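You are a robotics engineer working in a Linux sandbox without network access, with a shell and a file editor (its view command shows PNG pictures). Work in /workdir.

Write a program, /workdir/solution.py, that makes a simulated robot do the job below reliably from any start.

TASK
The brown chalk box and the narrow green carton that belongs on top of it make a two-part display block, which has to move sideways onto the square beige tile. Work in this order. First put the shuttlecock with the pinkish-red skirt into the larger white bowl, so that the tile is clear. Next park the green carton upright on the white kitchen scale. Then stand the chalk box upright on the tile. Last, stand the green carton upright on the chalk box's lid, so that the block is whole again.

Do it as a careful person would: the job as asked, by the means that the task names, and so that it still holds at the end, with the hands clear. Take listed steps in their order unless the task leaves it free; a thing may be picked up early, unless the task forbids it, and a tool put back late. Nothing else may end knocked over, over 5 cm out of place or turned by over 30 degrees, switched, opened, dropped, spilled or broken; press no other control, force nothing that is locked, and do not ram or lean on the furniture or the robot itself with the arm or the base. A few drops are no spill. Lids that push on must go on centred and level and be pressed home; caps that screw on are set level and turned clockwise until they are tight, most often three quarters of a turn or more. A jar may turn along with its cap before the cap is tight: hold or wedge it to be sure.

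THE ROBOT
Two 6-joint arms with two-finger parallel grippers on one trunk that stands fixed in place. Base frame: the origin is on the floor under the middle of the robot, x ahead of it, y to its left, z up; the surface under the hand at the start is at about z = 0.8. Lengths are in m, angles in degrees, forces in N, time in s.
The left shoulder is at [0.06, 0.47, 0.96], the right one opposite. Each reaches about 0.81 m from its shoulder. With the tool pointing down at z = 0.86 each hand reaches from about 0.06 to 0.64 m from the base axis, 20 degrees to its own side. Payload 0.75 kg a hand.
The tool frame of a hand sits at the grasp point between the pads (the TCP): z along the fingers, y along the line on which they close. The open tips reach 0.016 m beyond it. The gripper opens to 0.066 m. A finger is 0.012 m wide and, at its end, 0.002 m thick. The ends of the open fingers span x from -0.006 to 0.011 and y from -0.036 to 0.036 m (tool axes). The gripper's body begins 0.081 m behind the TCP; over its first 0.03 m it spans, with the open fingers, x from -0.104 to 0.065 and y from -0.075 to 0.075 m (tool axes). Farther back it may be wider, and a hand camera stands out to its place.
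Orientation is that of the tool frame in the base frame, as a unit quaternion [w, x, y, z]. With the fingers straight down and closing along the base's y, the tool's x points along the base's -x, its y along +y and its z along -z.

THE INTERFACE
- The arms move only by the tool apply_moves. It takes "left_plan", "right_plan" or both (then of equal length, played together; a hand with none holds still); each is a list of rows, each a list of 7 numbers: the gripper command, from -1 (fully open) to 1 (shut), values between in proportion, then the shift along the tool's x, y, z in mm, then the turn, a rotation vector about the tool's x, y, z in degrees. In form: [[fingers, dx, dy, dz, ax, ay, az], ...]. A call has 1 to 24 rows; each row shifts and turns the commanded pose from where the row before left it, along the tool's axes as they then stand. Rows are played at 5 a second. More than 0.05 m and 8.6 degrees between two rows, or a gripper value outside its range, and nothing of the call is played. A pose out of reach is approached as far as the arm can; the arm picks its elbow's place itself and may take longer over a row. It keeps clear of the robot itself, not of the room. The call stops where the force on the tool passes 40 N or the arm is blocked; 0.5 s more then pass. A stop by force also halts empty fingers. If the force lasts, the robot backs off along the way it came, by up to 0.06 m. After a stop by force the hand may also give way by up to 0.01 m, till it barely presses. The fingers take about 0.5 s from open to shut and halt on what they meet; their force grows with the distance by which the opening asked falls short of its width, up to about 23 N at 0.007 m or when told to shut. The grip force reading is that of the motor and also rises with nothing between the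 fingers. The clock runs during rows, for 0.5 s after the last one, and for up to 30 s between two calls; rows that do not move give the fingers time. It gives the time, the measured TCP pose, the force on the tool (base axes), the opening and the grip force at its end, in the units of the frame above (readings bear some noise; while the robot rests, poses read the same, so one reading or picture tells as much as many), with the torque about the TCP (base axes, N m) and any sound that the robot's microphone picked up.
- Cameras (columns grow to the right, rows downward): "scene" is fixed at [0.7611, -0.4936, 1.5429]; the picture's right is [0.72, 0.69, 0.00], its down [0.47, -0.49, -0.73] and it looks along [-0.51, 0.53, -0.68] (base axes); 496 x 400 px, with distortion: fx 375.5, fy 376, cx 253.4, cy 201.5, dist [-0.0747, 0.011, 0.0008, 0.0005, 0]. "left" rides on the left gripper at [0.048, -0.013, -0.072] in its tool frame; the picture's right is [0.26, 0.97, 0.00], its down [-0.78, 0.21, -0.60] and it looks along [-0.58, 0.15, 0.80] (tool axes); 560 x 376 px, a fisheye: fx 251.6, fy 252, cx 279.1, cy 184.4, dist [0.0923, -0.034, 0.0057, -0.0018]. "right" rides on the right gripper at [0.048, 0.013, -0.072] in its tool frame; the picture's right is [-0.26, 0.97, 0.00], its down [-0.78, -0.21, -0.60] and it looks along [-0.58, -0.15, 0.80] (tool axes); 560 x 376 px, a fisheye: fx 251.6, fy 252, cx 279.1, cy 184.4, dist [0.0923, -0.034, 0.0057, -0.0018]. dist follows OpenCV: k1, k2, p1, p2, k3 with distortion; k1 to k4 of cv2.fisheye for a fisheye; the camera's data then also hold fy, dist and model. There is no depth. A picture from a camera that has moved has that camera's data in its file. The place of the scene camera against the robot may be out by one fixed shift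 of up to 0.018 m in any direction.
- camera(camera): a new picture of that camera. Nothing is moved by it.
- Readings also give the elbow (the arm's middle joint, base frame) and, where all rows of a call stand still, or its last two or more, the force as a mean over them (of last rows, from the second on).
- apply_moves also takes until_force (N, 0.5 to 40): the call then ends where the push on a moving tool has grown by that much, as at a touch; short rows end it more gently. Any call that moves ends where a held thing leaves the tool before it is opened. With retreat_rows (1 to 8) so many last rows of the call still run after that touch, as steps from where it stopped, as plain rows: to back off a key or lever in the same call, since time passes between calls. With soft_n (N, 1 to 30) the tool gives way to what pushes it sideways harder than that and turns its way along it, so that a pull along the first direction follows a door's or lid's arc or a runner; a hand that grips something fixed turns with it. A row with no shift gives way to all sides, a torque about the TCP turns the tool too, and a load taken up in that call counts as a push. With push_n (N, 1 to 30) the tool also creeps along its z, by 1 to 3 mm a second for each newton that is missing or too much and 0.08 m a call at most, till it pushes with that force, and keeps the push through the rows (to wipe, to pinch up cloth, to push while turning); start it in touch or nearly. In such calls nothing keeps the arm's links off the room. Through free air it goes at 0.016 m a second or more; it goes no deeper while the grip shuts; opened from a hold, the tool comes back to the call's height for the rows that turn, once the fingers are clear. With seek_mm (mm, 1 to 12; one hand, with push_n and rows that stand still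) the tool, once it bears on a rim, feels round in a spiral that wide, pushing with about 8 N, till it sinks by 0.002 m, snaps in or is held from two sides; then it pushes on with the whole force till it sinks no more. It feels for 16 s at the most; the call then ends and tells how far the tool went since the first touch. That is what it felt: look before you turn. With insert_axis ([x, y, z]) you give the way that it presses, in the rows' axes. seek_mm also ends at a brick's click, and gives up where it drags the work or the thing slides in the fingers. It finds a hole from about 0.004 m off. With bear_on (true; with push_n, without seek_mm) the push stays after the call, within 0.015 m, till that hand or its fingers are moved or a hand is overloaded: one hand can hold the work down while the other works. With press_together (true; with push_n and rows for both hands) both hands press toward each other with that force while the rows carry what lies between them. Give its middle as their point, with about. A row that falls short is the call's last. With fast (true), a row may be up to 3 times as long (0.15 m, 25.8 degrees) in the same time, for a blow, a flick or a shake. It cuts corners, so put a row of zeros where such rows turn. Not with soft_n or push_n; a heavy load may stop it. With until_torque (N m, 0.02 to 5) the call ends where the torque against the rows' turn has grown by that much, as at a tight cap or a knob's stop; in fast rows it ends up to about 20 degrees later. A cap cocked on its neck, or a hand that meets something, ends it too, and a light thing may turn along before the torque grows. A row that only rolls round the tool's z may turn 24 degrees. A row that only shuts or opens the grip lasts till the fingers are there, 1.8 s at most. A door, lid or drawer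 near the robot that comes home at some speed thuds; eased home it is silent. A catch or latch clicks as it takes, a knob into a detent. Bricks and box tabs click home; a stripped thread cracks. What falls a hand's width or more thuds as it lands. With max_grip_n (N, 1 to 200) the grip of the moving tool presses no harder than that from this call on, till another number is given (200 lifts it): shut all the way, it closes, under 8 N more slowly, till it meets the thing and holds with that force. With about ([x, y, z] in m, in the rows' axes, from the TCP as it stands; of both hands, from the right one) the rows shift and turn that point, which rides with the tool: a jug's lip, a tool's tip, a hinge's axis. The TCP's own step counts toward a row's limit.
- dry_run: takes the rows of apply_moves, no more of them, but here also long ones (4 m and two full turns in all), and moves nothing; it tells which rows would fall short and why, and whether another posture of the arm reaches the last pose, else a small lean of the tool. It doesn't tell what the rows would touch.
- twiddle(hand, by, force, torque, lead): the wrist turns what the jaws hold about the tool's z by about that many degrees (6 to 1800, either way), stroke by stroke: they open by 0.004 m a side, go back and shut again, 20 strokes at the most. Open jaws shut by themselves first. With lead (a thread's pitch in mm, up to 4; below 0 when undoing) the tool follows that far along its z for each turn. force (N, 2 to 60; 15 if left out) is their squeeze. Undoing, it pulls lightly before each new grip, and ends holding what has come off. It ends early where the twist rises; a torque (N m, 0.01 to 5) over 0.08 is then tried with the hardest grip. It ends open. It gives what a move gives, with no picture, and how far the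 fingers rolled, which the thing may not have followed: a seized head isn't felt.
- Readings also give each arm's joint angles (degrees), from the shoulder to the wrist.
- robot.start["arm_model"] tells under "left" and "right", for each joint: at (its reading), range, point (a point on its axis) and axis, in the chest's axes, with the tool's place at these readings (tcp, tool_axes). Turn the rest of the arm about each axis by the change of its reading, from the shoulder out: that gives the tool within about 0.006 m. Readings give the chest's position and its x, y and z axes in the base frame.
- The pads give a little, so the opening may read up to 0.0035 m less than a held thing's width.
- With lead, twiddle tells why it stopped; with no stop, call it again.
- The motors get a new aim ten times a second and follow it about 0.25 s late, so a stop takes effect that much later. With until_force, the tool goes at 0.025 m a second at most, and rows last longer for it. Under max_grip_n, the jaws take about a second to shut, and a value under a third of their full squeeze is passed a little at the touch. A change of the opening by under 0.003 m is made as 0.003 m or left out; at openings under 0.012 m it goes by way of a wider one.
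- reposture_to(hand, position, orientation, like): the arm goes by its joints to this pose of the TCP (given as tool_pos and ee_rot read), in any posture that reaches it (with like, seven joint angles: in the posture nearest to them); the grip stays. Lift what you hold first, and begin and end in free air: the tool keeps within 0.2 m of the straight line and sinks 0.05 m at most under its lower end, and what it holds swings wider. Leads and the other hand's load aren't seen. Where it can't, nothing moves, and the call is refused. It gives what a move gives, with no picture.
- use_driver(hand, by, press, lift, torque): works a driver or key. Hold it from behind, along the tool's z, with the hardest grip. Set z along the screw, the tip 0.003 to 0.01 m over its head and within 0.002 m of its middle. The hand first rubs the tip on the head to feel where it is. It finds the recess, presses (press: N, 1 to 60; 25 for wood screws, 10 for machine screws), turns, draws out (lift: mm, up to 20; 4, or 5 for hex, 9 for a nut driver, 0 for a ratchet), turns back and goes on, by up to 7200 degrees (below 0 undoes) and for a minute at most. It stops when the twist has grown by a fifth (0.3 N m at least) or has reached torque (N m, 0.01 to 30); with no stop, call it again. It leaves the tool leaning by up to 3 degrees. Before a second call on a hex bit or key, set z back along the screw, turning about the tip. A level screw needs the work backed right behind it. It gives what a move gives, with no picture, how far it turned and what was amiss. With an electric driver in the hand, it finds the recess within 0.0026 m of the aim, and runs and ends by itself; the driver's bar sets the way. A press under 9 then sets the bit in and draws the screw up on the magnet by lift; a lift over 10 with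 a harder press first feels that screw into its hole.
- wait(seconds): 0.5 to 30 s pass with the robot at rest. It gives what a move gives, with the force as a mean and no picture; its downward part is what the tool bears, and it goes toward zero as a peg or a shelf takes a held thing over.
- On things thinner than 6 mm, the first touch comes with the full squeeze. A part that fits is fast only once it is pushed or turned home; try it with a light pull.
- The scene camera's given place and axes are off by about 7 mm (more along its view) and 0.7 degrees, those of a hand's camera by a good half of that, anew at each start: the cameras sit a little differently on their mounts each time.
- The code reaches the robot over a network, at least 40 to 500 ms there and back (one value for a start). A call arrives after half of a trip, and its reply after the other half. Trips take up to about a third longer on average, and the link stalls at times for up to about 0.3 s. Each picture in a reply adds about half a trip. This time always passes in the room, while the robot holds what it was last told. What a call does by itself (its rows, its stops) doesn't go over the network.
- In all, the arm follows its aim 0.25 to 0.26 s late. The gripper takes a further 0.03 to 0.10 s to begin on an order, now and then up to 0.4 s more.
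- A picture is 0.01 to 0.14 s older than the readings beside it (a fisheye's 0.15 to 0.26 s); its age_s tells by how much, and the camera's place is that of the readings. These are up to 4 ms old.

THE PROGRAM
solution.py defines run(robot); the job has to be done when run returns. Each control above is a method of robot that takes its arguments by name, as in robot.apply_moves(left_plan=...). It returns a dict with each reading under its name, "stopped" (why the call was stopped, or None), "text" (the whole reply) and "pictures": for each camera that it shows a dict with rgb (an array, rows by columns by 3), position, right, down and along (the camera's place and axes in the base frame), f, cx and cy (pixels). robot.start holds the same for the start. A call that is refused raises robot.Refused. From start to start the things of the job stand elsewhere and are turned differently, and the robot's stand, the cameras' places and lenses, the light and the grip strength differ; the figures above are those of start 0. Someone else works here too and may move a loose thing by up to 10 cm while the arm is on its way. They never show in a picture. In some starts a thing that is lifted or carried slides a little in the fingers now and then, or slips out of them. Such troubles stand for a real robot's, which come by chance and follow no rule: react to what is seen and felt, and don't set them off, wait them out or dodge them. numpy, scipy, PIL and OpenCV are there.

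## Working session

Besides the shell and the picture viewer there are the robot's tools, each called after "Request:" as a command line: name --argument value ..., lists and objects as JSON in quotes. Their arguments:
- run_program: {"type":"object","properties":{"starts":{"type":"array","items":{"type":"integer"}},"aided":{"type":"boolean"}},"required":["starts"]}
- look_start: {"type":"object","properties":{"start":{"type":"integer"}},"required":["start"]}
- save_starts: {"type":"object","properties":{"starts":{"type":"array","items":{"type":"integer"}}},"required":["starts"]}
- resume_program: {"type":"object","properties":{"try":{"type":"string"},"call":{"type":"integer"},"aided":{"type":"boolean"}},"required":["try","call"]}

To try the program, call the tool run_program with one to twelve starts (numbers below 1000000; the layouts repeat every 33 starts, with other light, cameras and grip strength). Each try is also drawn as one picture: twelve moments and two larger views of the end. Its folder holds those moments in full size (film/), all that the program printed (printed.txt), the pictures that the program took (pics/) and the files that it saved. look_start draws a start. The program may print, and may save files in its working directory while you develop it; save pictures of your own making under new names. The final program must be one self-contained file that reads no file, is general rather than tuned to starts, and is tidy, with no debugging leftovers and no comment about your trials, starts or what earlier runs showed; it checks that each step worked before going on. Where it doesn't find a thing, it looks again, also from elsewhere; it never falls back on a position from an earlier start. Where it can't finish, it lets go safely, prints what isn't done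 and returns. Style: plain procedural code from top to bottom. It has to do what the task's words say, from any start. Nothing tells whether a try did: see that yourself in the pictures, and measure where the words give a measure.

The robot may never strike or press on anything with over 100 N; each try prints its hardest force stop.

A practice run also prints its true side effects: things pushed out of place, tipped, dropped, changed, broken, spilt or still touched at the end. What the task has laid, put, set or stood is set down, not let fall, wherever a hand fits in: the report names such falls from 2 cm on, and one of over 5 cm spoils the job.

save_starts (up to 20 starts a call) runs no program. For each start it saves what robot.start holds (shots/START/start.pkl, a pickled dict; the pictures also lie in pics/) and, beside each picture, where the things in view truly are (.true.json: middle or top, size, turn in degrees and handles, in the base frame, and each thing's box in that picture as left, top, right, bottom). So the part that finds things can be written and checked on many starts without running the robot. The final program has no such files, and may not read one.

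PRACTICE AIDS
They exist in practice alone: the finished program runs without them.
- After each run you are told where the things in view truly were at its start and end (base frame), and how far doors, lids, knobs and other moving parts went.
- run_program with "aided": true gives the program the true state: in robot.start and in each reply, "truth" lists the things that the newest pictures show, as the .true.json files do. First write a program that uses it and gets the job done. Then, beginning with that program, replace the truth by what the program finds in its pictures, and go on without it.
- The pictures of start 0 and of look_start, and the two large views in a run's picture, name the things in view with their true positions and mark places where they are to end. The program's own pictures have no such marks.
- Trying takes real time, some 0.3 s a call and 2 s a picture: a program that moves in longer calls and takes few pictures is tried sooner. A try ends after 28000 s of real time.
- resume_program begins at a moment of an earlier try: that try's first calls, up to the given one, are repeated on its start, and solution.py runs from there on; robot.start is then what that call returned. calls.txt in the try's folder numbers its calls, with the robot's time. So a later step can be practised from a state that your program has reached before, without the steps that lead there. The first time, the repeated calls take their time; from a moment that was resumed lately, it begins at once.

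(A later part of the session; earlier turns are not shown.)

View /workdir/runs/026_start221/film.png

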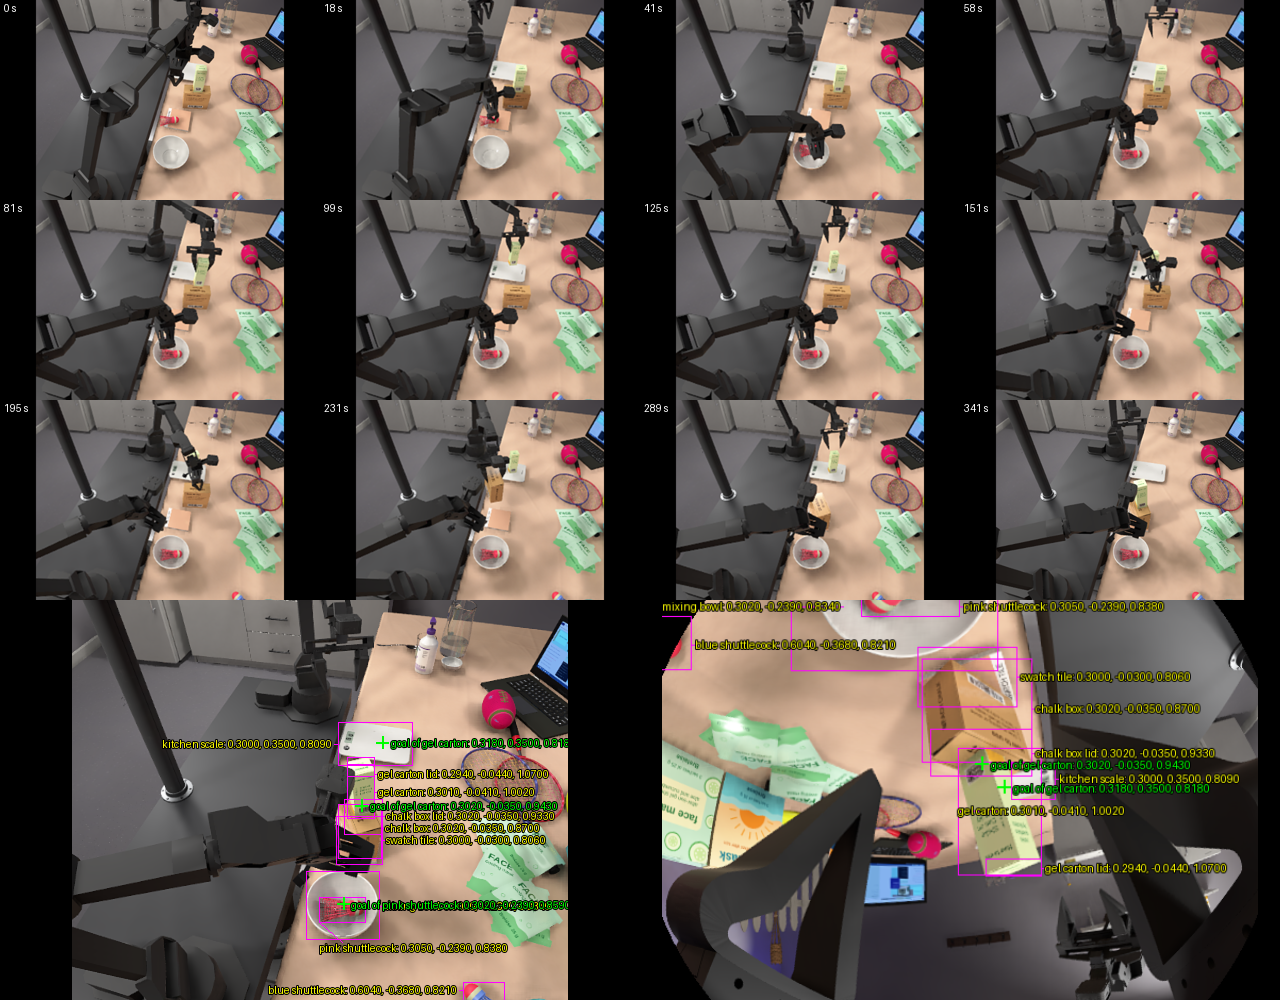

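```bash
cd /workdir && cat job.py
```

```text
def tool_axes(heading, tilt):
    """Fingers down, leaning by tilt towards heading and closing across it."""
    return Rotation.from_euler("ZY", [heading, 180 - tilt], degrees=True).as_matrix()


def direction(heading):
    return np.array([np.cos(np.radians(heading)), np.sin(np.radians(heading)), 0.0])


def bearing(vector):
    return np.degrees(np.arctan2(vector[1], vector[0]))


def nearest(angle, wish, period):
    """The angle, give or take whole periods, that is nearest to wish."""
    return wish + (angle - wish + period / 2) % period - period / 2


def flat(vector):
    return np.linalg.norm(vector[:2])


def upright(place, heading=0.0):
    return {"p": np.array(place, float), "R": turn(UP * np.radians(heading))}


def picture_axes(picture):
    return Rotation.from_matrix(np.array([picture["right"], picture["down"], picture["along"]], float).T).as_matrix()


def read(arm, name):
    return np.array(arm["reply"][arm["side"] + "_" + name], float)


def tcp(arm):
    return read(arm, "tool_pos")


def read_axes(arm):
    return Rotation.from_quat(np.roll(read(arm, "ee_rot"), -1)).as_matrix()


def outward(arm, place):
    return bearing(place - arm["shoulder"])


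def holding(arm):
    return arm["load"] is not None and read(arm, "finger_gap") > arm["load"]["gap"] - 0.008


def held_pose(arm):
    tool = arm["lean"] @ read_axes(arm)
    return {"p": tcp(arm) + tool @ arm["load"]["p"], "R": tool @ arm["load"]["R"], "held": True}


def make_arm(robot, side, known, lost):
    """All that is kept about one arm.

    aim: the commanded axes; lean: how the hand truly leans from its readings.
    Both arms share known, the last pose of each thing, and lost, the things that have to be searched for.
    """
    arm = {"robot": robot, "side": side, "known": known, "lost": lost, "reply": robot.start,
           "shoulder": np.array(SHOULDERS[side]), "grip": -1.0, "lean": np.eye(3), "load": None}
    picture = robot.start["pictures"][side]
    arm["aim"] = read_axes(arm)
    axes = arm["aim"].T @ picture_axes(picture)
    arm["given place"] = (picture["position"] - tcp(arm)) @ arm["aim"]
    arm["mount"] = axes, find_mount(picture, axes, np.array(CAMERA_ON_HAND[side]))
    arm["table"] = table_colour(picture)
    return arm


def move(arm, shift, rotation=None, step=0.025, rest=0):
    """Shift the commanded pose along the base's axes and turn it to rotation."""
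    start = arm["aim"]
    arm["aim"] = start if rotation is None else rotation
    swing = Rotation.from_matrix(start.T @ arm["aim"]).as_rotvec()
    count = int(np.ceil(max(1, np.linalg.norm(shift) / step, np.degrees(np.linalg.norm(swing)) / 6)))
    rows = [[*(1000 * shift @ start @ turn(swing * i / count) / count), *np.degrees(swing / count)]
            for i in range(count)]
    rows = [[float(v) for v in [arm["grip"], *row]] for row in rows + [[0] * 6] * rest]
    for i in range(0, len(rows), 24):
        arm["reply"] = arm["robot"].apply_moves(**{arm["side"] + "_plan": rows[i:i + 24]}, max_grip_n=GRIP_FORCE)
        if arm["reply"]["stopped"]:
            break
    if arm["reply"]["stopped"] or Rotation.from_matrix(arm["aim"].T @ read_axes(arm)).magnitude() > 0.15:
        arm["aim"] = read_axes(arm)
        raise RuntimeError(arm["reply"]["stopped"] or "the arm has fallen short")


def stretch(arm, position, rotation):
    return np.linalg.norm(position - WRIST * rotation[:, 2] - arm["shoulder"])


def least_tilt(arm, floor, goals):
    """The least tilt from floor on with which the arm easily reaches each (position, heading), or else the best one."""
    def excess(tilt):
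        return max(EASY_REACH, *(stretch(arm, position, tool_axes(heading, tilt)) for position, heading in goals))

    return min(range(floor, 52, 2), key=lambda tilt: excess(tilt) + 0.0007 * tilt)


def within_reach(arm, position, rotation):
    position = np.array(position, float)
    while stretch(arm, position, rotation) > FULL_REACH and flat(position - arm["shoulder"]) > 0.2:
        position -= 0.002 * direction(outward(arm, position))
    return position


def go(arm, position, heading, tilt, step=0.025):
    """Move to a pose, or as near to it as the arm reaches, allowing for the hand's lean."""
    rotation = arm["lean"].T @ tool_axes(heading, tilt)
    position = within_reach(arm, position, rotation)
    now = nearest(bearing(arm["aim"][:, 1]) - 90, outward(arm, tcp(arm)), 360)
    then = nearest(heading, outward(arm, position), 360)
    if abs(then - now) > 130:
        move(arm, (position - tcp(arm)) / 2, tool_axes((now + then) / 2, tilt), step)
    move(arm, position - tcp(arm), rotation, step, rest=1)
    if np.linalg.norm(position - tcp(arm)) > 0.03:
        move(arm, position - tcp(arm), rest=1)


def rise(arm, height):
    """Go up until the tool is at least at this height."""
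    for _ in range(3):
        if tcp(arm)[2] < height:
            move(arm, within_reach(arm, [*tcp(arm)[:2], height + 0.012], arm["aim"]) - tcp(arm), step=0.015)


def withdraw(arm):
    """Go up and back towards the shoulder, out of the other arm's way."""
    rise(arm, max(1.1, tcp(arm)[2] + 0.02))
    spare = flat(tcp(arm) - arm["shoulder"]) - 0.36
    if spare > 0.02:
        move(arm, -spare * direction(outward(arm, tcp(arm))), step=0.02)


def look(arm):
    picture = arm["robot"].camera(camera=arm["side"])["pictures"][arm["side"]]
    tool = picture_axes(picture) @ arm["mount"][0].T
    view = make_view(picture, picture["position"] - tool @ arm["given place"], tool, float(read(arm, "finger_gap")),
                     arm["mount"], arm["table"])
    return without(view, arm["lean"], arm["load"]["name"], held_pose(arm)) if holding(arm) else view


def find(arm, view, name, guesses, radius, slack):
    """The pose of a thing that is seen within radius of a guess, or None. slack: degrees that the lean may change."""
    if name == "tile":
        view = without(view, arm["lean"], "bowl", arm["known"]["bowl"])
    view = aspect(view, name)
    pose = fittest(search(view, arm["lean"], slack, guess, radius) for guess in guesses)
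    return pose if pose["match"] > SHAPES[name]["least"] else None


def remember(arm, name, pose):
    arm["known"][name], arm["lean"] = pose, pose["lean"]
    arm["lost"].discard(name)


def observe(arm, name, slack=2.0, view=None):
    """Whether a thing is seen around where it last was."""
    pose = find(arm, view or look(arm), name, [arm["known"][name]], 0.12, slack)
    arm["lost"].add(name)
    if pose:
        remember(arm, name, pose)
    return pose is not None


def home_in(arm, name, side_angle, floor_tilt, goals):
    """Come down over a thing, looking at each station. Gives the point to grip, the heading and the tilt."""
    grasp, known = GRASPS[name], arm["known"]
    stage, nudges, heading = 0, 0, None
    for _ in range(20):
        point = known[name]["p"] + UP * grasp["height"]
        if heading is None:
            heading = nearest(bearing(known[name]["R"][:, 0]), outward(arm, point) + side_angle, grasp["period"])
            tilt = least_tilt(arm, floor_tilt, [(point + UP * (grasp["depth"] + 0.035), heading), *goals])
        back, height = grasp["stations"][stage]
        station = point + UP * (grasp["depth"] + height) - back * direction(heading)
        if nudges:
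            station[2] = max(station[2] - 0.004, tcp(arm)[2] - 0.002)
        go(arm, station, heading, tilt if stage else min(tilt, 30))
        if not observe(arm, name, 2.0 if stage < 2 else 1.0):
            if stage == 0:
                raise RuntimeError(f"the {name} is not where it was")
            stage, nudges = 0, 0
            continue
        moved = known[name]["p"] + UP * grasp["height"] - point
        turned = nearest(bearing(known[name]["R"][:, 0]) - heading, 0, grasp["period"])
        point, heading = point + moved, heading + turned
        if flat(moved) > (0.012 if stage > 1 else 0.035) or abs(turned) > 15:
            stage, nudges, heading = 0, 0, None
        elif stage < len(grasp["stations"]) - 1:
            stage += 1
        elif abs((point - tcp(arm)) @ direction(heading + 90)) < grasp["play"] and abs(turned) < 6:
            return point, heading - turned, tilt
        else:
            stage, nudges = (stage, nudges + 1) if nudges < 3 else (1, 0)
    raise RuntimeError(f"the hand does not settle over the {name}")


def enter(arm, name, point):
    """Lower the open fingers past the thing's top in short steps. Gives whether they got by without meeting it."""
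    for height in (0.018, 0.011, 0.004):
        goal = point + UP * (GRASPS[name]["depth"] + height)
        move(arm, goal - tcp(arm), step=0.006)
        if tcp(arm)[2] > goal[2] + 0.003 and read(arm, "wrist_force")[2] > 11:
            rise(arm, goal[2] + 0.045)
            return False
    move(arm, point - tcp(arm), step=0.01)
    return True


def take(arm, name, side_angle, floor_tilt, goals=()):
    """Grip a thing from above, with a tilt that also reaches the goals, and lift it."""
    arm["grip"], arm["load"] = -1.0, None
    for _ in range(3):
        point, heading, tilt = home_in(arm, name, side_angle, floor_tilt, goals)
        if enter(arm, name, point):
            break
    else:
        raise RuntimeError(f"a finger keeps meeting the top of the {name}")
    arm["grip"] = 1.0
    move(arm, 0 * UP, rest=2)
    gap, (least, most) = read(arm, "finger_gap"), GRASPS[name]["widths"]
    if not least < gap < most:
        raise RuntimeError(f"the fingers have missed the {name}")
    pose, tool = arm["known"][name], tool_axes(heading, tilt)
    lengthwise = nearest(heading, bearing(pose["R"][:, 0]), 180) + 90 * (name == "carton" and gap > 0.0412)
    arm["load"] = {"name": name, "p": (pose["p"] - tcp(arm)) @ tool * [1, 0, 1], "heading": heading, "tilt": tilt,
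                   "R": tool.T @ turn(UP * np.radians(lengthwise)), "from": pose["p"], "gap": gap}
    arm["lost"].add(name)
    rise(arm, tcp(arm)[2] + 0.04)


def carry(arm, base, heading):
    """Bring the base of the held thing to a place."""
    load = arm["load"]
    go(arm, base - tool_axes(heading, load["tilt"]) @ load["p"], heading, load["tilt"], step=0.02)
    if not holding(arm):
        raise RuntimeError(f"the {load['name']} has slipped out")


def lift_to(arm, level):
    rise(arm, tcp(arm)[2] + level - held_pose(arm)["p"][2])


def hover(arm, name, spot, heading, asides, height):
    """Bring the held thing over spot(pose) of another thing, and give that spot.

    The load hides much of what is under it, so the first look is from aside, and so is a second one in case of doubt.
    """
    known, over, doubted, misses = arm["known"], False, False, 0
    for _ in range(9):
        carry(arm, spot(known[name]) + (UP * height if over else asides[misses]), heading)
        seen = observe(arm, name)
        if over and (seen or doubted) and flat(spot(known[name]) - held_pose(arm)["p"]) < 0.018:
            return spot(known[name])
        if seen or over:
            over, doubted, misses = seen or doubted, doubted or not seen, 0
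        elif misses + 1 < len(asides):
            misses += 1
        else:
            raise RuntimeError(f"the {name} is not where it was")
    raise RuntimeError(f"the hand does not settle over the {name}")


def let_go(arm, place, opening=-1.0):
    """Leave the held thing at a place and draw the fingers back out: from the box level, lest they lift its lid."""
    name = arm["load"]["name"]
    remember(arm, name, dict(upright(place, bearing(held_pose(arm)["R"][:, 0])), lean=arm["lean"]))
    arm["grip"], arm["load"] = opening, None
    move(arm, 0 * UP, rest=2)
    back = -arm["aim"][:, 2]
    move(arm, 0.1 * unit(back * [1, 1, 0]) if name == "box" else (GRASPS[name]["depth"] + 0.06) * back, step=0.012)
    arm["grip"] = -1.0


def set_down(arm, base, place):
    """Lower the held thing from base to place and let go. It may hang low in the fingers, so feel all the way."""
    shift = place - base
    level, firm = tcp(arm)[2] + shift[2], 18
    move(arm, shift * [1, 1, 0] - 0.004 * UP)
    for _ in range(int(-shift[2] / 0.004) + 12):
        push = read(arm, "wrist_force")[2]
        near = tcp(arm)[2] < level + 0.01
        if push > (firm if near else 18):
            break
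        if not near:
            firm = np.clip(push + 6, 9, 18)
        move(arm, -0.004 * UP)
    else:
        raise RuntimeError(f"the {arm['load']['name']} finds nothing to stand on")
    move(arm, (push - 5) / 2000 * UP)
    let_go(arm, place)


def put_back(arm):
    """Set down what is still held where it was taken."""
    if holding(arm):
        place, heading = arm["load"]["from"], arm["load"]["heading"]
        carry(arm, place + UP * max(held_pose(arm)["p"][2] - place[2], SLIDE), heading)
        carry(arm, place + UP * SLIDE, heading)
        set_down(arm, held_pose(arm)["p"], place)
        withdraw(arm)


def survey(arm, name, levels, attempt):
    """If a thing is lost, look for it on these levels from one viewpoint after another, with an empty hand."""
    viewpoints = VIEWPOINTS[arm["side"]]
    for index in range(attempt, attempt + len(viewpoints)):
        if name not in arm["lost"]:
            return
        put_back(arm)
        position, heading, tilt, middle = viewpoints[index % len(viewpoints)]
        if np.linalg.norm(position - tcp(arm)) > 0.03:
            rise(arm, 1.07)
            go(arm, position, heading, tilt)
        pose = find(arm, look(arm), name, [upright([*middle, z]) for z in levels], 0.24, 2.5)
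        if pose:
            remember(arm, name, pose)
    if name in arm["lost"]:
        raise RuntimeError(f"the {name} is not to be seen")


def watch(right, left, name, levels, attempt):
    """Put the right hand where it sees a thing from the side that faces away from the left arm."""
    for index in range(4):
        survey(right, name, levels, attempt + index // 2)
        place = right["known"][name]["p"]
        heading = outward(left, place) + 148 - 12 * (attempt % 2)
        position = place * [1, 1, 0] - 0.22 * direction(heading) + 1.07 * UP
        rise(right, 1.0)
        go(right, position, heading, 30)
        if observe(right, name) and flat(right["known"][name]["p"] - place) < 0.04:
            return
    raise RuntimeError(f"the {name} is not to be seen")


def stand_on(right, left, support, height):
    """Stand what the left hand holds on the middle of another thing, guided by the right hand's camera.

    The thing waits short of the support, where it hides none of it, and then goes over it.
    """
    known, name = left["known"], left["load"]["name"]
    offset, over, doubted = 0 * UP, False, False
    lift_to(left, known[support]["p"][2] + height + SLIDE - 0.01)
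    for _ in range(9):
        before = known[support]["p"]
        goal = before + UP * height - offset
        heading = outward(left, goal)
        short = 0.11 * direction(heading)
        if support == "box":
            heading += np.clip(nearest(bearing(known[support]["R"][:, 0]) - heading, 0, 90), -20, 20)
        carry(left, goal + 0.04 * UP if over else goal + SLIDE * UP - short, heading)
        view, held = look(right), held_pose(left)
        guesses = [dict(held, p=held["p"] + offset - slide * UP) for slide in (0, 0.018, 0.036, 0.054)]
        thing = find(right, view, name, guesses, 0.03 if over else 0.06, 0.3)
        if not thing:
            raise RuntimeError(f"the {name} is not seen in the hand")
        offset = thing["p"] - held["p"]
        seen = observe(right, support, 0.3, without(view, right["lean"], name, thing))
        if not seen and not over:
            raise RuntimeError(f"the {support} is not where it was")
        if flat(known[support]["p"] - before) > 0.06:
            raise RuntimeError(f"the {support} has been moved")
        place = known[support]["p"] + UP * height
        if over and (seen or doubted) and flat(place - thing["p"]) < 0.01:
            break
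        over, doubted = seen or doubted, doubted or not seen
    else:
        raise RuntimeError(f"the {name} does not settle over the {support}")
    set_down(left, thing["p"], place)
    left["lost"].discard(support)
    withdraw(left)
    known[name] = upright(place, bearing(thing["R"][:, 0]))
    if not observe(right, name, 0.3) or flat(known[name]["p"] - known[support]["p"]) > 0.02:
        raise RuntimeError(f"the {name} does not stand on the {support}")


def tried(robot, action, *arguments):
    try:
        action(*arguments)
    except (RuntimeError, robot.Refused) as trouble:
        print(f"{action.__name__.replace('_', ' ')}: {trouble}")
        return False
    return True


def shuttlecock_in_bowl(right, heading):
    """Whether the skirt's red shows inside the bowl."""
    known = right["known"]
    go(right, known["bowl"]["p"] + 0.17 * UP - 0.02 * direction(heading), heading, 10)
    view = look(right)
    if not observe(right, "bowl", view=view):
        raise RuntimeError("the bowl is not where it was")
    axes, eye = camera_pose(view, right["lean"])
    inside = known["bowl"]["p"] + 0.03 * UP + np.concatenate([circle(16) * r for r in (0.008, 0.02, 0.032, 0.044)])
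    at = pixels(view["picture"], (inside - eye) @ axes)
    return np.mean(sample(aspect(view, "shuttlecock")["seen"], at) > 0) > 0.15


def put_shuttlecock_in_bowl(right, left, attempt):
    known = right["known"]
    survey(right, "bowl", [TABLE_Z], attempt)
    if not holding(right):
        if attempt > 0 and shuttlecock_in_bowl(right, outward(right, known["bowl"]["p"])):
            return
        survey(right, "shuttlecock", [TILE_Z, TABLE_Z] if attempt else [TILE_Z], attempt)
        known.setdefault("tile", upright([*known["shuttlecock"]["p"][:2], TABLE_Z]))
        right["lost"].discard("tile")
        take(right, "shuttlecock", 0, 10)
    heading = right["load"]["heading"]
    to_cork = 0.024 * held_pose(right)["R"][:, 0]
    lift_to(right, TABLE_Z + 0.1)
    asides = [(0.025, 0.13, -0.16), (0.05, -0.16, -0.24)] @ tool_axes(heading, right["load"]["tilt"]).T
    middle = hover(right, "bowl", lambda bowl: bowl["p"] + to_cork, heading, asides, 0.1)
    carry(right, middle + 0.05 * UP, heading)
    carry(right, middle + 0.019 * UP, heading)
    let_go(right, middle, -0.4)
    right["lost"].add("shuttlecock")
    if not shuttlecock_in_bowl(right, heading):
        raise RuntimeError("the shuttlecock is not in the bowl")


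def pan(scale):
    """The middle of the scale's pan, which lies beyond its display."""
    return scale["p"] + 0.018 * scale["R"][:, 0] * np.sign(scale["R"][0, 0]) + UP * (SCALE_Z - TABLE_Z)


def park_carton_on_scale(right, left, attempt):
    known = left["known"]
    survey(left, "scale", [TABLE_Z], attempt)
    if not holding(left):
        if attempt == 0:
            survey(left, "box", [TABLE_Z], attempt)
            known["carton"] = upright([*known["box"]["p"][:2], TABLE_Z + BOX_HEIGHT], bearing(known["box"]["R"][:, 0]))
            left["lost"].discard("carton")
        survey(left, "carton", [TABLE_Z + BOX_HEIGHT, SCALE_Z, TABLE_Z], attempt)
        take(left, "carton", 0, 22)
    heading, tilt = outward(left, pan(known["scale"])) + PARKING_ANGLE, left["load"]["tilt"]
    aside = 0.08 * direction(heading + 90) - 0.26 * np.sin(np.radians(tilt)) * direction(heading)
    lift_to(left, TABLE_Z + BOX_HEIGHT + SLIDE - 0.01)
    carry(left, pan(known["scale"]) + aside + UP * (held_pose(left)["p"][2] - SCALE_Z), heading)
    middle = hover(left, "scale", pan, heading, [aside + UP * (SLIDE + 0.02)], SLIDE)
    set_down(left, held_pose(left)["p"], middle)
    go(left, middle - 0.09 * direction(heading) + 0.2 * UP, heading, tilt)
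    view = look(left)
    if not (observe(left, "carton", view=view)
            and observe(left, "scale", view=without(view, left["lean"], "carton", known["carton"]))
            and flat(known["carton"]["p"] - pan(known["scale"])) < 0.035):
        raise RuntimeError("the carton does not stand on the scale")


def stand_box_on_tile(right, left, attempt):
    known = left["known"]
    in_sight = tried(right["robot"], watch, right, left, "tile", [TABLE_Z], attempt)
    if not holding(left):
        survey(left, "box", [TABLE_Z, TILE_Z], attempt)
        rise(left, 1.01)
        goal = known["tile"]["p"] + UP * 0.16
        take(left, "box", 0, 22, [(goal, outward(left, goal))])
    if not in_sight:  # the box may have hidden it
        withdraw(left)
        watch(right, left, "tile", [TABLE_Z], attempt)
    stand_on(right, left, "tile", TILE_Z - TABLE_Z)


def stand_carton_on_box(right, left, attempt):
    known = left["known"]
    watch(right, left, "box", [TILE_Z], attempt)
    if not holding(left):
        survey(left, "carton", [SCALE_Z, TILE_Z + BOX_HEIGHT, TABLE_Z], attempt)
        rise(left, max(1.01, known["carton"]["p"][2] + 0.17))
        goal = known["box"]["p"] + UP * (BOX_HEIGHT + 0.14)
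        parked = flat(known["carton"]["p"] - known["scale"]["p"]) < 0.1
        take(left, "carton", PARKING_ANGLE if parked else 0, 26, [(goal, outward(left, goal))])
    stand_on(right, left, "box", BOX_HEIGHT)


def back_off(arm):
    """After a mishap: open empty fingers and draw back."""
    move(arm, 0 * UP, rest=3)
    if not holding(arm):
        arm["grip"], arm["load"] = -1.0, None
        move(arm, 0 * UP, rest=2)
    withdraw(arm)


def run(robot):
    known, lost = {}, set(SHAPES)
    right, left = (make_arm(robot, side, known, lost) for side in ("right", "left"))
    tried(robot, go, left, *VIEWPOINTS["left"][0][:3])
    steps = [put_shuttlecock_in_bowl, park_carton_on_scale, stand_box_on_tile, stand_carton_on_box]
    for index, step in enumerate(steps):
        arm = left if index else right
        for attempt in range(ATTEMPTS):
            if tried(robot, step, right, left, attempt):
                break
            tried(robot, back_off, arm)
        else:
            tried(robot, put_back, arm)
            print("Not done:", ", ".join(step.__name__.replace("_", " ") for step in steps[index:]))
            return
    print("Done.")
```

```bash
cd /workdir && ls runs/026_start221/pics | head -100 && cut -c1-200 runs/026_start221/calls.txt | sed -n 85,150p
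```

```text
000_left.json
000_left.png
000_right.json
000_right.png
000_scene.json
000_scene.png
003_right.json
003_right.png
004_right.json
004_right.png
008_right.json
008_right.png
010_right.json
010_right.png
013_right.json
013_right.png
025_right.json
025_right.png
028_right.json
028_right.png
036_right.json
036_right.png
037_left.json
037_left.png
038_left.json
038_left.png
042_left.json
042_left.png
044_left.json
044_left.png
047_left.json
047_left.png
049_left.json
049_left.png
052_left.json
052_left.png
065_left.json
065_left.png
068_left.json
068_left.png
070_left.json
070_left.png
100_left.json
100_left.png
104_right.json
104_right.png
106_left.json
106_left.png
109_left.json
109_left.png
111_left.json
111_left.png
113_left.json
113_left.png
116_left.json
116_left.png
131_right.json
131_right.png
133_left.json
133_left.png
136_left.json
136_left.png
138_left.json
138_left.png
140_left.json
140_left.png
142_left.json
142_left.png
145_left.json
145_left.png
147_left.json
147_left.png
149_left.json
149_left.png
151_left.json
151_left.png
154_left.json
154_left.png
156_left.json
156_left.png
158_left.json
158_left.png
160_left.json
160_left.png
172_right.json
172_right.png
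174_right.json
174_right.png
176_right.json
176_right.png
204_right.json
204_right.png
206_right.json
206_right.png
208_left.json
208_left.png
210_left.json
210_left.png
213_left.json
213_left.png
85 142.0 s apply_moves
86 142.3 s camera
87 145.4 s apply_moves
88 145.8 s camera
89 148.2 s apply_moves
90 148.5 s camera
91 151.0 s apply_moves
92 151.3 s camera
93 153.7 s apply_moves
94 154.9 s apply_moves
95 156.2 s apply_moves
96 157.7 s apply_moves
97 159.3 s apply_moves
98 161.0 s apply_moves
99 163.3 s apply_moves
100 164.9 s apply_moves
101 167.1 s apply_moves
102 170.2 s apply_moves
103 172.4 s apply_moves
104 173.8 s apply_moves
105 174.2 s camera
106 177.2 s apply_moves
107 177.5 s camera
108 183.7 s apply_moves
109 184.0 s camera
110 187.1 s apply_moves
111 187.5 s camera
112 189.7 s apply_moves
113 190.1 s camera
114 192.1 s apply_moves
115 192.5 s camera
116 194.6 s apply_moves
117 195.0 s camera
118 198.0 s apply_moves
119 198.3 s camera
120 200.9 s apply_moves
121 201.2 s camera
122 203.7 s apply_moves
123 204.0 s camera
124 206.6 s apply_moves
125 206.9 s camera
126 209.5 s apply_moves
127 209.8 s camera
128 212.2 s apply_moves
129 212.5 s camera
130 214.6 s apply_moves
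131 215.0 s camera
132 217.2 s apply_moves
133 218.4 s apply_moves
134 219.6 s apply_moves
135 221.1 s apply_moves
136 222.9 s apply_moves
137 224.6 s apply_moves
138 226.0 s apply_moves
139 227.3 s apply_moves
140 230.9 s apply_moves
141 231.2 s camera
142 236.4 s apply_moves
143 236.8 s camera
144 240.7 s apply_moves
145 241.1 s camera
146 245.2 s apply_moves
147 246.3 s apply_moves
148 247.3 s apply_moves
149 248.3 s apply_moves
150 249.4 s apply_moves
```

```bash
cd /workdir && cat vision.py
```

```text
"""Clear the tile and move the two-part display block onto it.

The right hand puts the shuttlecock into the bowl and then serves as a camera; the left hand moves carton and box.
Things are found by fitting their shapes to the colours and edges in the hand cameras' pictures. Each fit also tells
how the hand truly leans from its readings.
"""
import cv2
import numpy as np
from scipy.spatial.transform import Rotation

UP = np.array([0.0, 0.0, 1.0])
TABLE_Z = 0.8
TILE_Z = TABLE_Z + 0.012
SCALE_Z = TABLE_Z + 0.018
BOX_HEIGHT = 0.118
OPENING = 0.066
SHOULDERS = {"left": [0.06, 0.47, 0.96], "right": [0.06, -0.47, 0.96]}
WRIST = 0.2  # from the wrist to the grasp point
EASY_REACH, FULL_REACH = 0.545, 0.578  # from the shoulder to the wrist
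GRIP_FORCE = 15
ATTEMPTS = 4
SLIDE = 0.075  # room kept under a carried thing, which may slide down in the fingers
PARKING_ANGLE = -45  # the hand's heading over the scale, from the line that leads out from the shoulder

# Tool position, heading, tilt and the middle of the table area that is searched from there.
VIEWPOINTS = {
    "left": [([0.18, 0.24, 1.2], -15, 15, [0.40, 0.22]), ([0.24, 0.10, 1.17], -25, 15, [0.40, 0.03]),
             ([0.26, 0.42, 1.15], -25, 15, [0.42, 0.33])],
    "right": [([0.20, -0.18, 1.17], 15, 15, [0.38, -0.17]), ([0.24, -0.11, 1.14], 30, 15, [0.39, 0.0]),
              ([0.28, -0.36, 1.12], 25, 10, [0.40, -0.30])],
}

# height: of the grip above the base; depth: below the top; widths: of a good grip; period: of the headings that serve;
# play: sideways error allowed before the fingers go down; stations: places to look from, behind and above the top.
GRASPS = {
    "shuttlecock": {"height": 0.023, "depth": 0.012, "widths": (0.02, 0.04), "play": 0.008, "period": 180,
                    "stations": [(0.03, 0.115), (0.005, 0.045)]},
    "carton": {"height": 0.082, "depth": 0.055, "widths": (0.033, 0.05), "play": 0.005, "period": 90,
               "stations": [(0.10, 0.07), (0.04, 0.05), (0.015, 0.033)]},
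    "box": {"height": 0.093, "depth": 0.025, "widths": (0.053, 0.063), "play": 0.0011, "period": 180,
            "stations": [(0.09, 0.095), (0.0, 0.07), (0.0, 0.047), (0.0, 0.027)]},
}

CAMERA_ON_HAND = {"left": [0.048, -0.013, -0.0725], "right": [0.048, 0.013, -0.0725]}
# Outline of one open finger in tool axes: outer edge, tip, inner edge.
FINGER = np.array([[13.0, 45.9, -8.0], [8.0, 35.4, 16.8], [8.0, 33.0, 16.8],
                   [-1.7, 33.0, 16.8], [-15.0, 36.7, -20.0]]) / 1000

# Log(red / green) and log(blue / green) of each material, less those of the table.
COLOURS = {"table": (0.02, -0.01), "brown": (0.08, -0.23), "green": (-0.19, -0.13),
           "white": (-0.15, 0.12), "mint": (-0.28, 0.07), "orange": (0.15, -0.7), "red": (0.7, 0.25)}


def turn(vector):
    return Rotation.from_rotvec(vector).as_matrix()


def unit(v):
    return v / (np.linalg.norm(v, axis=-1, keepdims=True) + 1e-12)


def rectangle(length, width, radius=0.0):
    angles = np.radians([0, 30, 60, 90] if radius else [45])
    points = []
    for k, (sx, sy) in enumerate([(1, 1), (-1, 1), (-1, -1), (1, -1)]):
        for a in angles + k * np.pi / 2:
            points.append([sx * (length / 2 - radius) + radius * np.cos(a),
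                           sy * (width / 2 - radius) + radius * np.sin(a), 0.0])
    return np.array(points)


def solid(outline, profile, rotation=np.eye(3), shift=(0, 0, 0)):
    """Samples of a solid made of rings: the outline, scaled, at each (height, scale) of the profile.

    edges holds point, direction and both face normals; faces holds point and normal times area.
    """
    profile = [(profile[0][0], 1e-3)] + profile + [(profile[-1][0], 1e-3)]
    rings = np.array([outline * scale + height * UP for height, scale in profile])
    following = np.roll(rings, -1, 1)
    normals = unit(np.cross(following[1:] - rings[:-1], rings[1:] - following[:-1]))
    edges, faces = [], []
    for k, i in np.ndindex(normals.shape[:2]):
        a, b, c, d, normal = rings[k, i], following[k, i], rings[k + 1, i], following[k + 1, i], normals[k, i]
        for start, end, other in [(a, c, normals[k, i - 1]), (a, b, normals[max(k - 1, 0), i])]:
            if normal @ other < 0.999:
                count = max(1, round(np.linalg.norm(end - start) / 0.004))
                edges += [(start + (end - start) * (j + 0.5) / count, unit(end - start), normal, other)
                          for j in range(count)]
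        m, n = (int(np.ceil(np.linalg.norm(e) / 0.05)) for e in (b + d - a - c, c + d - a - b))
        for s, t in (np.array(list(np.ndindex(2 * m, n))) + 0.5) / [2 * m, n]:
            p, q = a + (b - a) * s, c + (d - c) * s
            area = np.linalg.norm(np.cross((b - a) * (1 - t) + (d - c) * t, q - p)) / (2 * m * n)
            faces.append((p + (q - p) * t, normal * area))
    edges, faces = np.array(edges) @ rotation.T, np.array(faces) @ rotation.T
    edges[:, 0] += shift
    faces[:, 0] += shift
    return {"edges": edges, "faces": faces, "creases": len(outline) == 4}


def block(length, width, height, radius=0.0):
    return dict(solid(rectangle(length, width, radius), [(0, 1), (height, 1)]), size=(length, width, height))


def circle(count):
    angles = np.arange(count) * 2 * np.pi / count
    return np.stack([np.cos(angles), np.sin(angles), 0 * angles], 1)


# Each origin is the middle of the base; the shuttlecock's lies under its cork, with x towards the tip.
# colours: its own; hiders: those of things that may be in front of it; period: of its symmetry; least: fit accepted.
SHAPES = {
    "box": dict(block(0.130, 0.060, BOX_HEIGHT),
                colours=["brown"], hiders=["green", "orange", "mint", "red"], period=180, least=0.7),
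    "carton": dict(block(0.046, 0.040, 0.137),
                   colours=["green", "orange"], hiders=[], period=180, least=0.75),
    "tile": dict(block(0.120, 0.120, TILE_Z - TABLE_Z),
                 colours=["table", "white"], hiders=["red", "brown"], period=90, least=0.97),
    "scale": dict(block(0.220, 0.170, SCALE_Z - TABLE_Z, 0.018),
                  colours=["white"], hiders=["brown", "green"], period=180, least=0.7),
    "bowl": dict(solid(circle(24), [(0, 0.034), (0.015, 0.051), (0.04, 0.066), (0.068, 0.075)]),
                 colours=["white"], hiders=["red"], period=1, least=0.85),
    "shuttlecock": dict(solid(circle(16), [(-0.069, 0.0265), (-0.0105, 0.013), (-0.01, 0.0165), (0.009, 0.0165),
                                           (0.017, 0.0143), (0.023, 0.008), (0.025, 0.002)],
                              turn([0, np.radians(95), 0]), (0, 0, 0.0175)),
                        colours=["red"], hiders=[], period=360, least=0.75),
}


def pixels(picture, points):
    """Fisheye projection of points given in the camera's axes."""
    x, y, z = np.moveaxis(points, -1, 0)
    radius = np.hypot(x, y) + 1e-9
    angle = np.arctan2(radius, z)
    k1, k2, k3, k4 = (float(k) for k in picture["dist"])
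    a2 = angle * angle
    scale = angle * (1 + a2 * (k1 + a2 * (k2 + a2 * (k3 + a2 * k4)))) / radius
    scale = np.where(angle < 1.3, scale, 10 / radius)
    return np.stack([picture["f"] * x * scale + picture["cx"], picture["fy"] * y * scale + picture["cy"]], -1)


def sample(image, at):
    """Image values at sub-pixel places, zero outside."""
    count = at.size // 2
    values = cv2.remap(image, np.resize(np.float32(at), (count // 200 + 1, 200, 2)), None, cv2.INTER_LINEAR)
    return values.reshape(-1, *image.shape[2:])[:count].reshape(at.shape[:-1] + image.shape[2:])


def chroma(logs):
    return np.dstack([logs[..., 0] - logs[..., 1], logs[..., 2] - logs[..., 1]])


def table_colour(picture):
    smooth = cv2.GaussianBlur(picture["rgb"].astype(np.float32), (0, 0), 1.0)
    tint = chroma(np.log(smooth + 15))
    beige = ((smooth[..., 0] > 120) & (smooth[..., 0] < 248) & (np.abs(tint[..., 0] - 0.2) < 0.16)
             & (np.abs(tint[..., 1] + 0.16) < 0.16))
    return np.median(tint[beige], 0)


def materials(rgb, table):
    """Per-pixel share of each material, allowing for channels that are over-exposed."""
    logs = np.log(cv2.GaussianBlur(rgb.astype(np.float32), (0, 0), 0.8) + 15)
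    tint, full = chroma(logs), np.float32(np.log(268))
    weights = {}
    for name, colour in COLOURS.items():
        u, v = np.float32(table + colour)
        green = logs[..., 2] - v
        expected = chroma(np.minimum(np.dstack([green + u, green, logs[..., 2]]), full))
        spread = {"red": 0.16, "orange": 0.08}.get(name, 0.045)
        weights[name] = (1 + (((tint - expected) / spread) ** 2).sum(2) / 4) ** -3
    light = logs.max(2)
    weights["white"] *= 2 * np.clip((light - np.log(125)) / 0.4, 0, 1)
    lit = np.clip((light - np.log(50)) / 0.3, 0, 1)
    return {name: w * lit for name, w in weights.items()}


def finger_mask(picture, axes, place, gap):
    """One where neither the hand's own fingers nor the lens rim are in the way."""
    rows, columns = np.indices(picture["rgb"].shape[:2])
    free = (np.hypot(columns - picture["cx"], rows - picture["cy"]) < 280).astype(np.uint8)
    root = [FINGER[1] + 3.0 * (FINGER[0] - FINGER[1]), [-0.02, 0.09, -0.05], FINGER[3] + 2.3 * (FINGER[4] - FINGER[3])]
    ring = np.vstack([FINGER[3:0:-1], root]) - [0, (OPENING - gap) / 2, 0]
    ring = np.concatenate([np.linspace(a, b, 12) for a, b in zip(ring, np.roll(ring, -1, 0))])
    for side in (1, -1):
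        cv2.fillPoly(free, [np.int32(pixels(picture, (ring * [1, side, 1] - place) @ axes))], 0)
    return cv2.erode(free, np.ones((5, 5), np.uint8), borderValue=0).astype(np.float32)


def make_view(picture, tcp, tool, gap, mount, table):
    """A hand picture with all that the fits need. mount: the camera's axes and place on the hand."""
    axes, place = mount
    smooth = cv2.GaussianBlur(picture["rgb"].astype(np.float32), (0, 0), 0.6)
    roots = np.sqrt(smooth + 10)
    contrast = np.dstack([roots.mean(2), 3 * (roots[..., 0] - roots[..., 1]), 3 * (roots[..., 2] - roots[..., 1])])
    return {"picture": picture, "tcp": tcp, "axes": tool @ axes, "offset": tool @ place, "contrast": contrast,
            "glare": np.float32(smooth[..., 1] > 250), "share": materials(picture["rgb"], table),
            "free": finger_mask(picture, axes, place, gap)}


def camera_pose(view, lean):
    return lean @ view["axes"], view["tcp"] + lean @ view["offset"]


def without(view, lean, name, pose):
    """The view with the part that a thing hides left out."""
    axes, eye = camera_pose(view, lean)
    at = pixels(view["picture"], (SHAPES[name]["edges"][:, 0] @ pose["R"].T + pose["p"] - eye) @ axes)
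    hull, free = cv2.convexHull(np.int32(at)), view["free"].copy()
    cv2.fillPoly(free, [hull], 0)
    cv2.polylines(free, [hull], True, 0, 7)
    return dict(view, free=free)


def aspect(view, name):
    """The view with evidence for one thing: towards 1 on its colours, -1 on others, 0 where it may be hidden."""
    shape, share = SHAPES[name], dict(view["share"])
    if name == "carton":
        share["brown"] = np.maximum(share["brown"] - share["green"], 0)  # the two look alike when over-exposed
    own, hiders, rest = (np.max([share[c] for c in names] + [0 * view["free"]], 0) for names in
                         (shape["colours"], shape["hiders"], set(COLOURS) - {*shape["colours"], *shape["hiders"]}))
    rest += 0.004
    seen = (own - rest) / (own + rest + np.maximum(hiders - np.maximum(own, rest), 0))
    if name == "shuttlecock":
        seen = cv2.morphologyEx(seen, cv2.MORPH_CLOSE, cv2.getStructuringElement(cv2.MORPH_ELLIPSE, (13, 13)))
    return dict(view, name=name, seen=seen * view["free"])


def find_mount(picture, axes, place):
    """The camera's true place on the hand, from the outline of the open fingers."""
    bright = cv2.GaussianBlur(picture["rgb"].max(2).astype(np.float32), (0, 0), 0.7)
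    points, ahead = [], []
    for side in (1, -1):
        corners = FINGER * [1, side, 1]
        for i, first, last, count in [(0, 0.1, 0.85, 12), (2, 0.25, 0.75, 6), (3, 0.05, 0.7, 12)]:
            points += [corners[i] + s * (corners[i + 1] - corners[i]) for s in np.linspace(first, last, count)]
            ahead += [0.001 * side * unit(corners[i + 1] - corners[i])] * count
    points, ahead = np.array(points), np.array(ahead)
    at = pixels(picture, (points - place) @ axes)
    normals = unit(pixels(picture, (points + ahead - place) @ axes) - at)[:, ::-1] * [-1, 1]
    grid = np.stack(np.meshgrid(*[np.arange(-6, 7)] * 3), -1).reshape(-1, 3)
    for spacing, width in [(0.002, 4.0), (0.0005, 1.5), (0.00012, 0.7)]:
        places = place + spacing * grid
        at = pixels(picture, (points - places[:, None]) @ axes)
        steps = sample(bright, at + width * normals) - sample(bright, at - width * normals)
        place = places[np.sqrt(steps.clip(0)).sum(1).argmax()]
    return place


def edge_field(view, blur):
    """Sharp edges as doubled-angle vectors of their normals, spread over blur pixels."""
    smooth = cv2.GaussianBlur(view["contrast"], (0, 0), 0.9)
    smooth -= cv2.GaussianBlur(smooth, (0, 0), 4.0)
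    gx, gy = (cv2.Sobel(smooth, cv2.CV_32F, dx, 1 - dx) / 8 for dx in (1, 0))
    field = np.dstack([(gx * gx - gy * gy).sum(2), 2 * (gx * gy).sum(2)])
    power = np.linalg.norm(field, axis=2)
    field *= (view["free"] / (cv2.dilate(power, np.ones((9, 9), np.uint8)) + 0.012))[..., None]
    field = cv2.GaussianBlur(field, (0, 0), blur) * blur
    return field / np.maximum(np.linalg.norm(field, axis=2, keepdims=True), 1)


def coverage(view, lean, places, rotation):
    """For each place: the mean evidence within the thing's outline there, and the share of it in view.

    Glare may take the colour from a lid, so there it hardly counts against the thing.
    """
    axes, eye = camera_pose(view, lean)
    faces = SHAPES[view["name"]]["faces"]
    points, normals = np.float32(np.moveaxis(faces @ rotation.T @ axes, 1, 0))
    rays = np.float32((places - eye) @ axes)[:, None] + points
    areas = np.maximum(-np.einsum("pij,ij->pi", rays, normals), 0) / np.einsum("pij,pij->pi", rays, rays) ** 1.5
    areas /= areas.sum(1, keepdims=True) + 1e-9
    at = pixels(view["picture"], rays)
    floor = np.where((unit(faces[:, 1])[:, 2] > 0.9) & (view["name"] in ("box", "carton")), -0.1, -1)
    return (areas * np.maximum(sample(view["seen"], at), floor)).sum(1), (areas * sample(view["free"], at)).sum(1)


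def outline_score(view, lean, field, places, rotation):
    """For each place: how well the picture's edges follow the thing's outline, and how much of its colour spills."""
    axes, eye = camera_pose(view, lean)
    shape = SHAPES[view["name"]]
    edges = shape["edges"][::len(shape["edges"]) // 110 + 1]
    points, along, first, second = np.float32(np.moveaxis(edges @ rotation.T @ axes, 1, 0))
    rays = np.float32((places - eye) @ axes)[:, None] + points
    outline = np.einsum("pij,ij->pi", rays, first) * np.einsum("pij,ij->pi", rays, second) < 0
    place, edge = np.nonzero(outline)
    at = pixels(view["picture"], rays[outline])
    tx, ty = unit(pixels(view["picture"], rays[outline] + 0.002 * along[edge]) - at).T
    found = sample(field, at)
    follow = found[:, 0] * (ty * ty - tx * tx) - found[:, 1] * 2 * tx * ty
    away = unit(np.cross(rays[outline], along[edge]))
    away *= np.sign((away * (first + second)[edge]).sum(1, keepdims=True))
    spill = sample(view["seen"], pixels(view["picture"], unit(rays[outline]) + 0.025 * away)).clip(0)
    spill *= "table" not in shape["colours"]
    return (np.bincount(place, values, len(places)) / (outline.sum(1) + 1) for values in (follow, spill))


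def match_edges(view, lean, place, rotation, reach):
    """Seek the picture's edges within reach pixels of the thing's visible edges."""
    axes, eye = camera_pose(view, lean)
    shape = SHAPES[view["name"]]
    points, along, first, second = np.moveaxis(shape["edges"] @ rotation.T, 1, 0)
    points = points + place
    facing = np.array([(unit(eye - points) * n).sum(1) for n in (first, second)])
    outline = (facing.max(0) > 0) & (facing.min(0) < 0.04)
    keep = outline | ((facing.min(0) > 0.15) & shape["creases"])
    at = pixels(view["picture"], (points - eye) @ axes)
    keep &= sample(view["free"], at) > 0.99
    if keep.sum() < 5:
        return None
    points, along, at, outline, away = points[keep], along[keep], at[keep], outline[keep], (first + second)[keep]
    slopes = np.stack([pixels(view["picture"], (points + 1e-5 * e - eye) @ axes) - at for e in np.eye(3)], 2) / 1e-5
    tangents = unit(np.einsum("nij,nj->ni", slopes, along))
    normals = tangents[:, ::-1] * [1, -1]
    normals *= np.sign(np.einsum("ni,nij,nj->n", normals, slopes, away))[:, None]
    offsets = np.arange(-reach - 3, reach + 3.1, 0.5)
    lines = at[:, None] + normals[:, None] * offsets[:, None]
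    profile = np.mean([sample(view["contrast"], lines + s * tangents[:, None]) for s in (-2, 0, 2)], 0)
    inside, free = sample(view["seen"], lines), sample(view["free"], lines)
    step = np.linalg.norm(profile[:, 8:-4] - profile[:, 4:-8], axis=2)
    step *= np.minimum(free[:, :-12], free[:, 12:]) > 0.99
    by_colour = outline[:, None] & ("table" not in shape["colours"])
    floor = 0.25 + 0.3 * sample(view["glare"], lines[:, :-12])
    strength = np.sqrt(step) * np.where(by_colour, np.clip((inside[:, :-12] - inside[:, 12:]) / 2, floor, 1), 0.6)
    offsets = offsets[6:-6]
    peak = np.zeros(step.shape, bool)
    peak[:, 1:-1] = (step[:, 1:-1] >= step[:, :-2]) & (step[:, 1:-1] > step[:, 2:]) & (step[:, 1:-1] > 0.15)
    best = np.argmax(strength * peak * np.exp(-0.5 * (offsets / reach) ** 2), 1).clip(1, len(offsets) - 2)
    rows = np.arange(len(best))
    before, top, after = (step[rows, best + k] for k in (-1, 0, 1))
    miss = offsets[best] + 0.25 * (before - after) / np.minimum(before - 2 * top + after, -1e-6) * peak[rows, best]
    trust = np.minimum(strength[rows, best] / 0.6, 1) * peak[rows, best]
    blank = profile[..., 0].min(1) > np.sqrt(255)
    return points, np.einsum("ni,nij->nj", normals, slopes), miss, trust, blank


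def refine(view, lean, lean_slack, pose, level):
    """Fit a pose and the hand's lean to the picture's edges.

    A pose has a place p and axes R. It keeps upright and near the level, less strictly if it is held.
    """
    place, axes, fitted, edges, strain = pose["p"], pose["R"], lean, 0.0, 0.0
    lift, tilt = (0.012, 0.06) if pose.get("held") else (0.005, 0.002)
    stiffness = np.array([np.radians(lean_slack)] * 3 + [0.03, 0.03, lift, tilt, tilt, 0.3]) ** -2
    for reach in (12, 12, 8, 8, 5, 5, 3, 3, 2):
        found = match_edges(view, fitted, place, axes, reach)
        if found is None:
            break
        points, slopes, miss, trust, blank = found
        rates = np.hstack([-np.cross(points - view["tcp"], slopes), slopes, np.cross(points - place, slopes)])
        weights = trust / (1 + (2.5 * miss / reach) ** 2) / max(1.5, reach / 2) ** 2
        drift = [*Rotation.from_matrix(fitted @ lean.T).as_rotvec(), 0, 0, place[2] - level, *np.cross(UP, axes[:, 2])]
        change = np.linalg.solve(rates.T @ (rates * weights[:, None]) + np.diag(stiffness),
                                 rates.T @ (weights * miss) - stiffness * drift)
        fitted, place, axes = turn(change[:3]) @ fitted, place + change[3:6], turn(change[6:]) @ axes
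        edges = float(np.mean(np.maximum(trust * (np.abs(miss) < 1.3), 0.5 * blank)))
        strain = float(stiffness @ np.square(drift))
    fill, shown = (float(value[0]) for value in coverage(view, fitted, place[None], axes))
    return dict(pose, p=place, R=axes, lean=fitted, shown=shown, edges=edges, strain=strain, fill=fill / (shown + 1e-6))


def fittest(poses):
    return max(poses, key=lambda pose: pose["merit"])


def search(view, lean, lean_slack, guess, radius):
    """The best fit of a thing within radius of a guess. A fit next to the guess is preferred."""
    shape = SHAPES[view["name"]]
    steps = np.arange(-radius, radius + 1e-6, 0.01)
    places = guess["p"] + np.array([[x, y, 0] for x in steps for y in steps if np.hypot(x, y) < radius + 0.005])
    middle = guess["p"] + UP * shape["faces"][:, 0, 2].mean()
    field = edge_field(view, min(1.5 / np.linalg.norm(middle - camera_pose(view, lean)[1]), 10.0))
    soft = dict(view, seen=cv2.GaussianBlur(view["seen"], (0, 0), 2.0))
    rotations = [turn(UP * np.radians(yaw)) for yaw in range(0, shape["period"], 10)]
    scores = []
    for rotation in rotations:
        follow, spill = outline_score(soft, lean, field, places, rotation)
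        scores.append(coverage(soft, lean, places, rotation)[0] + follow - 0.6 * spill)
    scores = np.array(scores)

    def fit(start, start_lean):
        pose = refine(view, start_lean, lean_slack, start, guess["p"][2])
        _, spill = outline_score(view, pose["lean"], field, pose["p"][None], pose["R"])
        off = np.linalg.norm(pose["p"] - guess["p"])
        bonus, enough = (0.1, 0.13) if off < 0.025 else (0.0, 0.3)
        unlikely = 3 * max(Rotation.from_matrix(pose["lean"]).magnitude() - 0.14, 0) + 10 * max(off - radius - 0.01, 0)
        unlikely += guess.get("held", False) and abs(pose["R"][:, 0] @ guess["R"][:, 0]) < 0.8
        evidence = pose["edges"] + 0.4 * min(pose["fill"], 0.55) - 0.4 * spill[0]
        pose["match"] = evidence * min(pose["shown"] / enough, 1) + bonus - unlikely
        pose["merit"] = pose["match"] + 0.5 * pose["shown"] - min(0.012 * pose["strain"], 0.2)
        return pose

    fits = [fit(guess, lean)]
    for _ in range(10):
        k, i = np.unravel_index(scores.argmax(), scores.shape)
        fits.append(fit(dict(guess, p=places[i], R=rotations[k]), lean))
        scores[np.ix_(np.arange(k - 1, k + 2) % len(scores), np.linalg.norm(places - places[i], axis=1) < 0.016)] = -9
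    best = fittest(fits)
    fits += [fit(dict(best, R=turn(UP * np.radians(yaw)) @ best["R"]), best["lean"]) for yaw in (-12, 0, 12, 90)]
    best = fittest(fits)
    sight = unit(best["p"] + UP * shape["faces"][:, 0, 2].max() - camera_pose(view, best["lean"])[1])
    fits += [fit(dict(best, p=best["p"] + depth * sight), best["lean"]) for depth in (-0.02, -0.01, 0.01, 0.02)]
    for ring in (0.024 * circle(8), 0.012 * circle(4)):
        best = fittest(fits)
        fits += [fit(dict(best, p=best["p"] + way), lean) for way in ring @ best["R"].T]
    return fittest(fits)
```

```bash
cd /workdir && python3 -c "
from PIL import Image, ImageDraw
names=['113_left','116_left','131_right','133_left','140_left','160_left','172_right','176_right','204_right']
im=Image.new('RGB',(560*3,376*3))
for i,n in enumerate(names):
    p=Image.open(f'runs/026_start221/pics/{n}.png').convert('RGB')
    ImageDraw.Draw(p).text((5,5),n,fill=(255,255,0))
    im.paste(p,(560*(i%3),376*(i//3)))
im.save('m221a.png')
"; ls runs/026_start221/pics | grep png | tail -15 | tr '\n' ' '
```

```text
154_left.png 156_left.png 158_left.png 160_left.png 172_right.png 174_right.png 176_right.png 204_right.png 206_right.png 208_left.png 210_left.png 213_left.png 223_right.png 225_right.png 246_right.png 
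```

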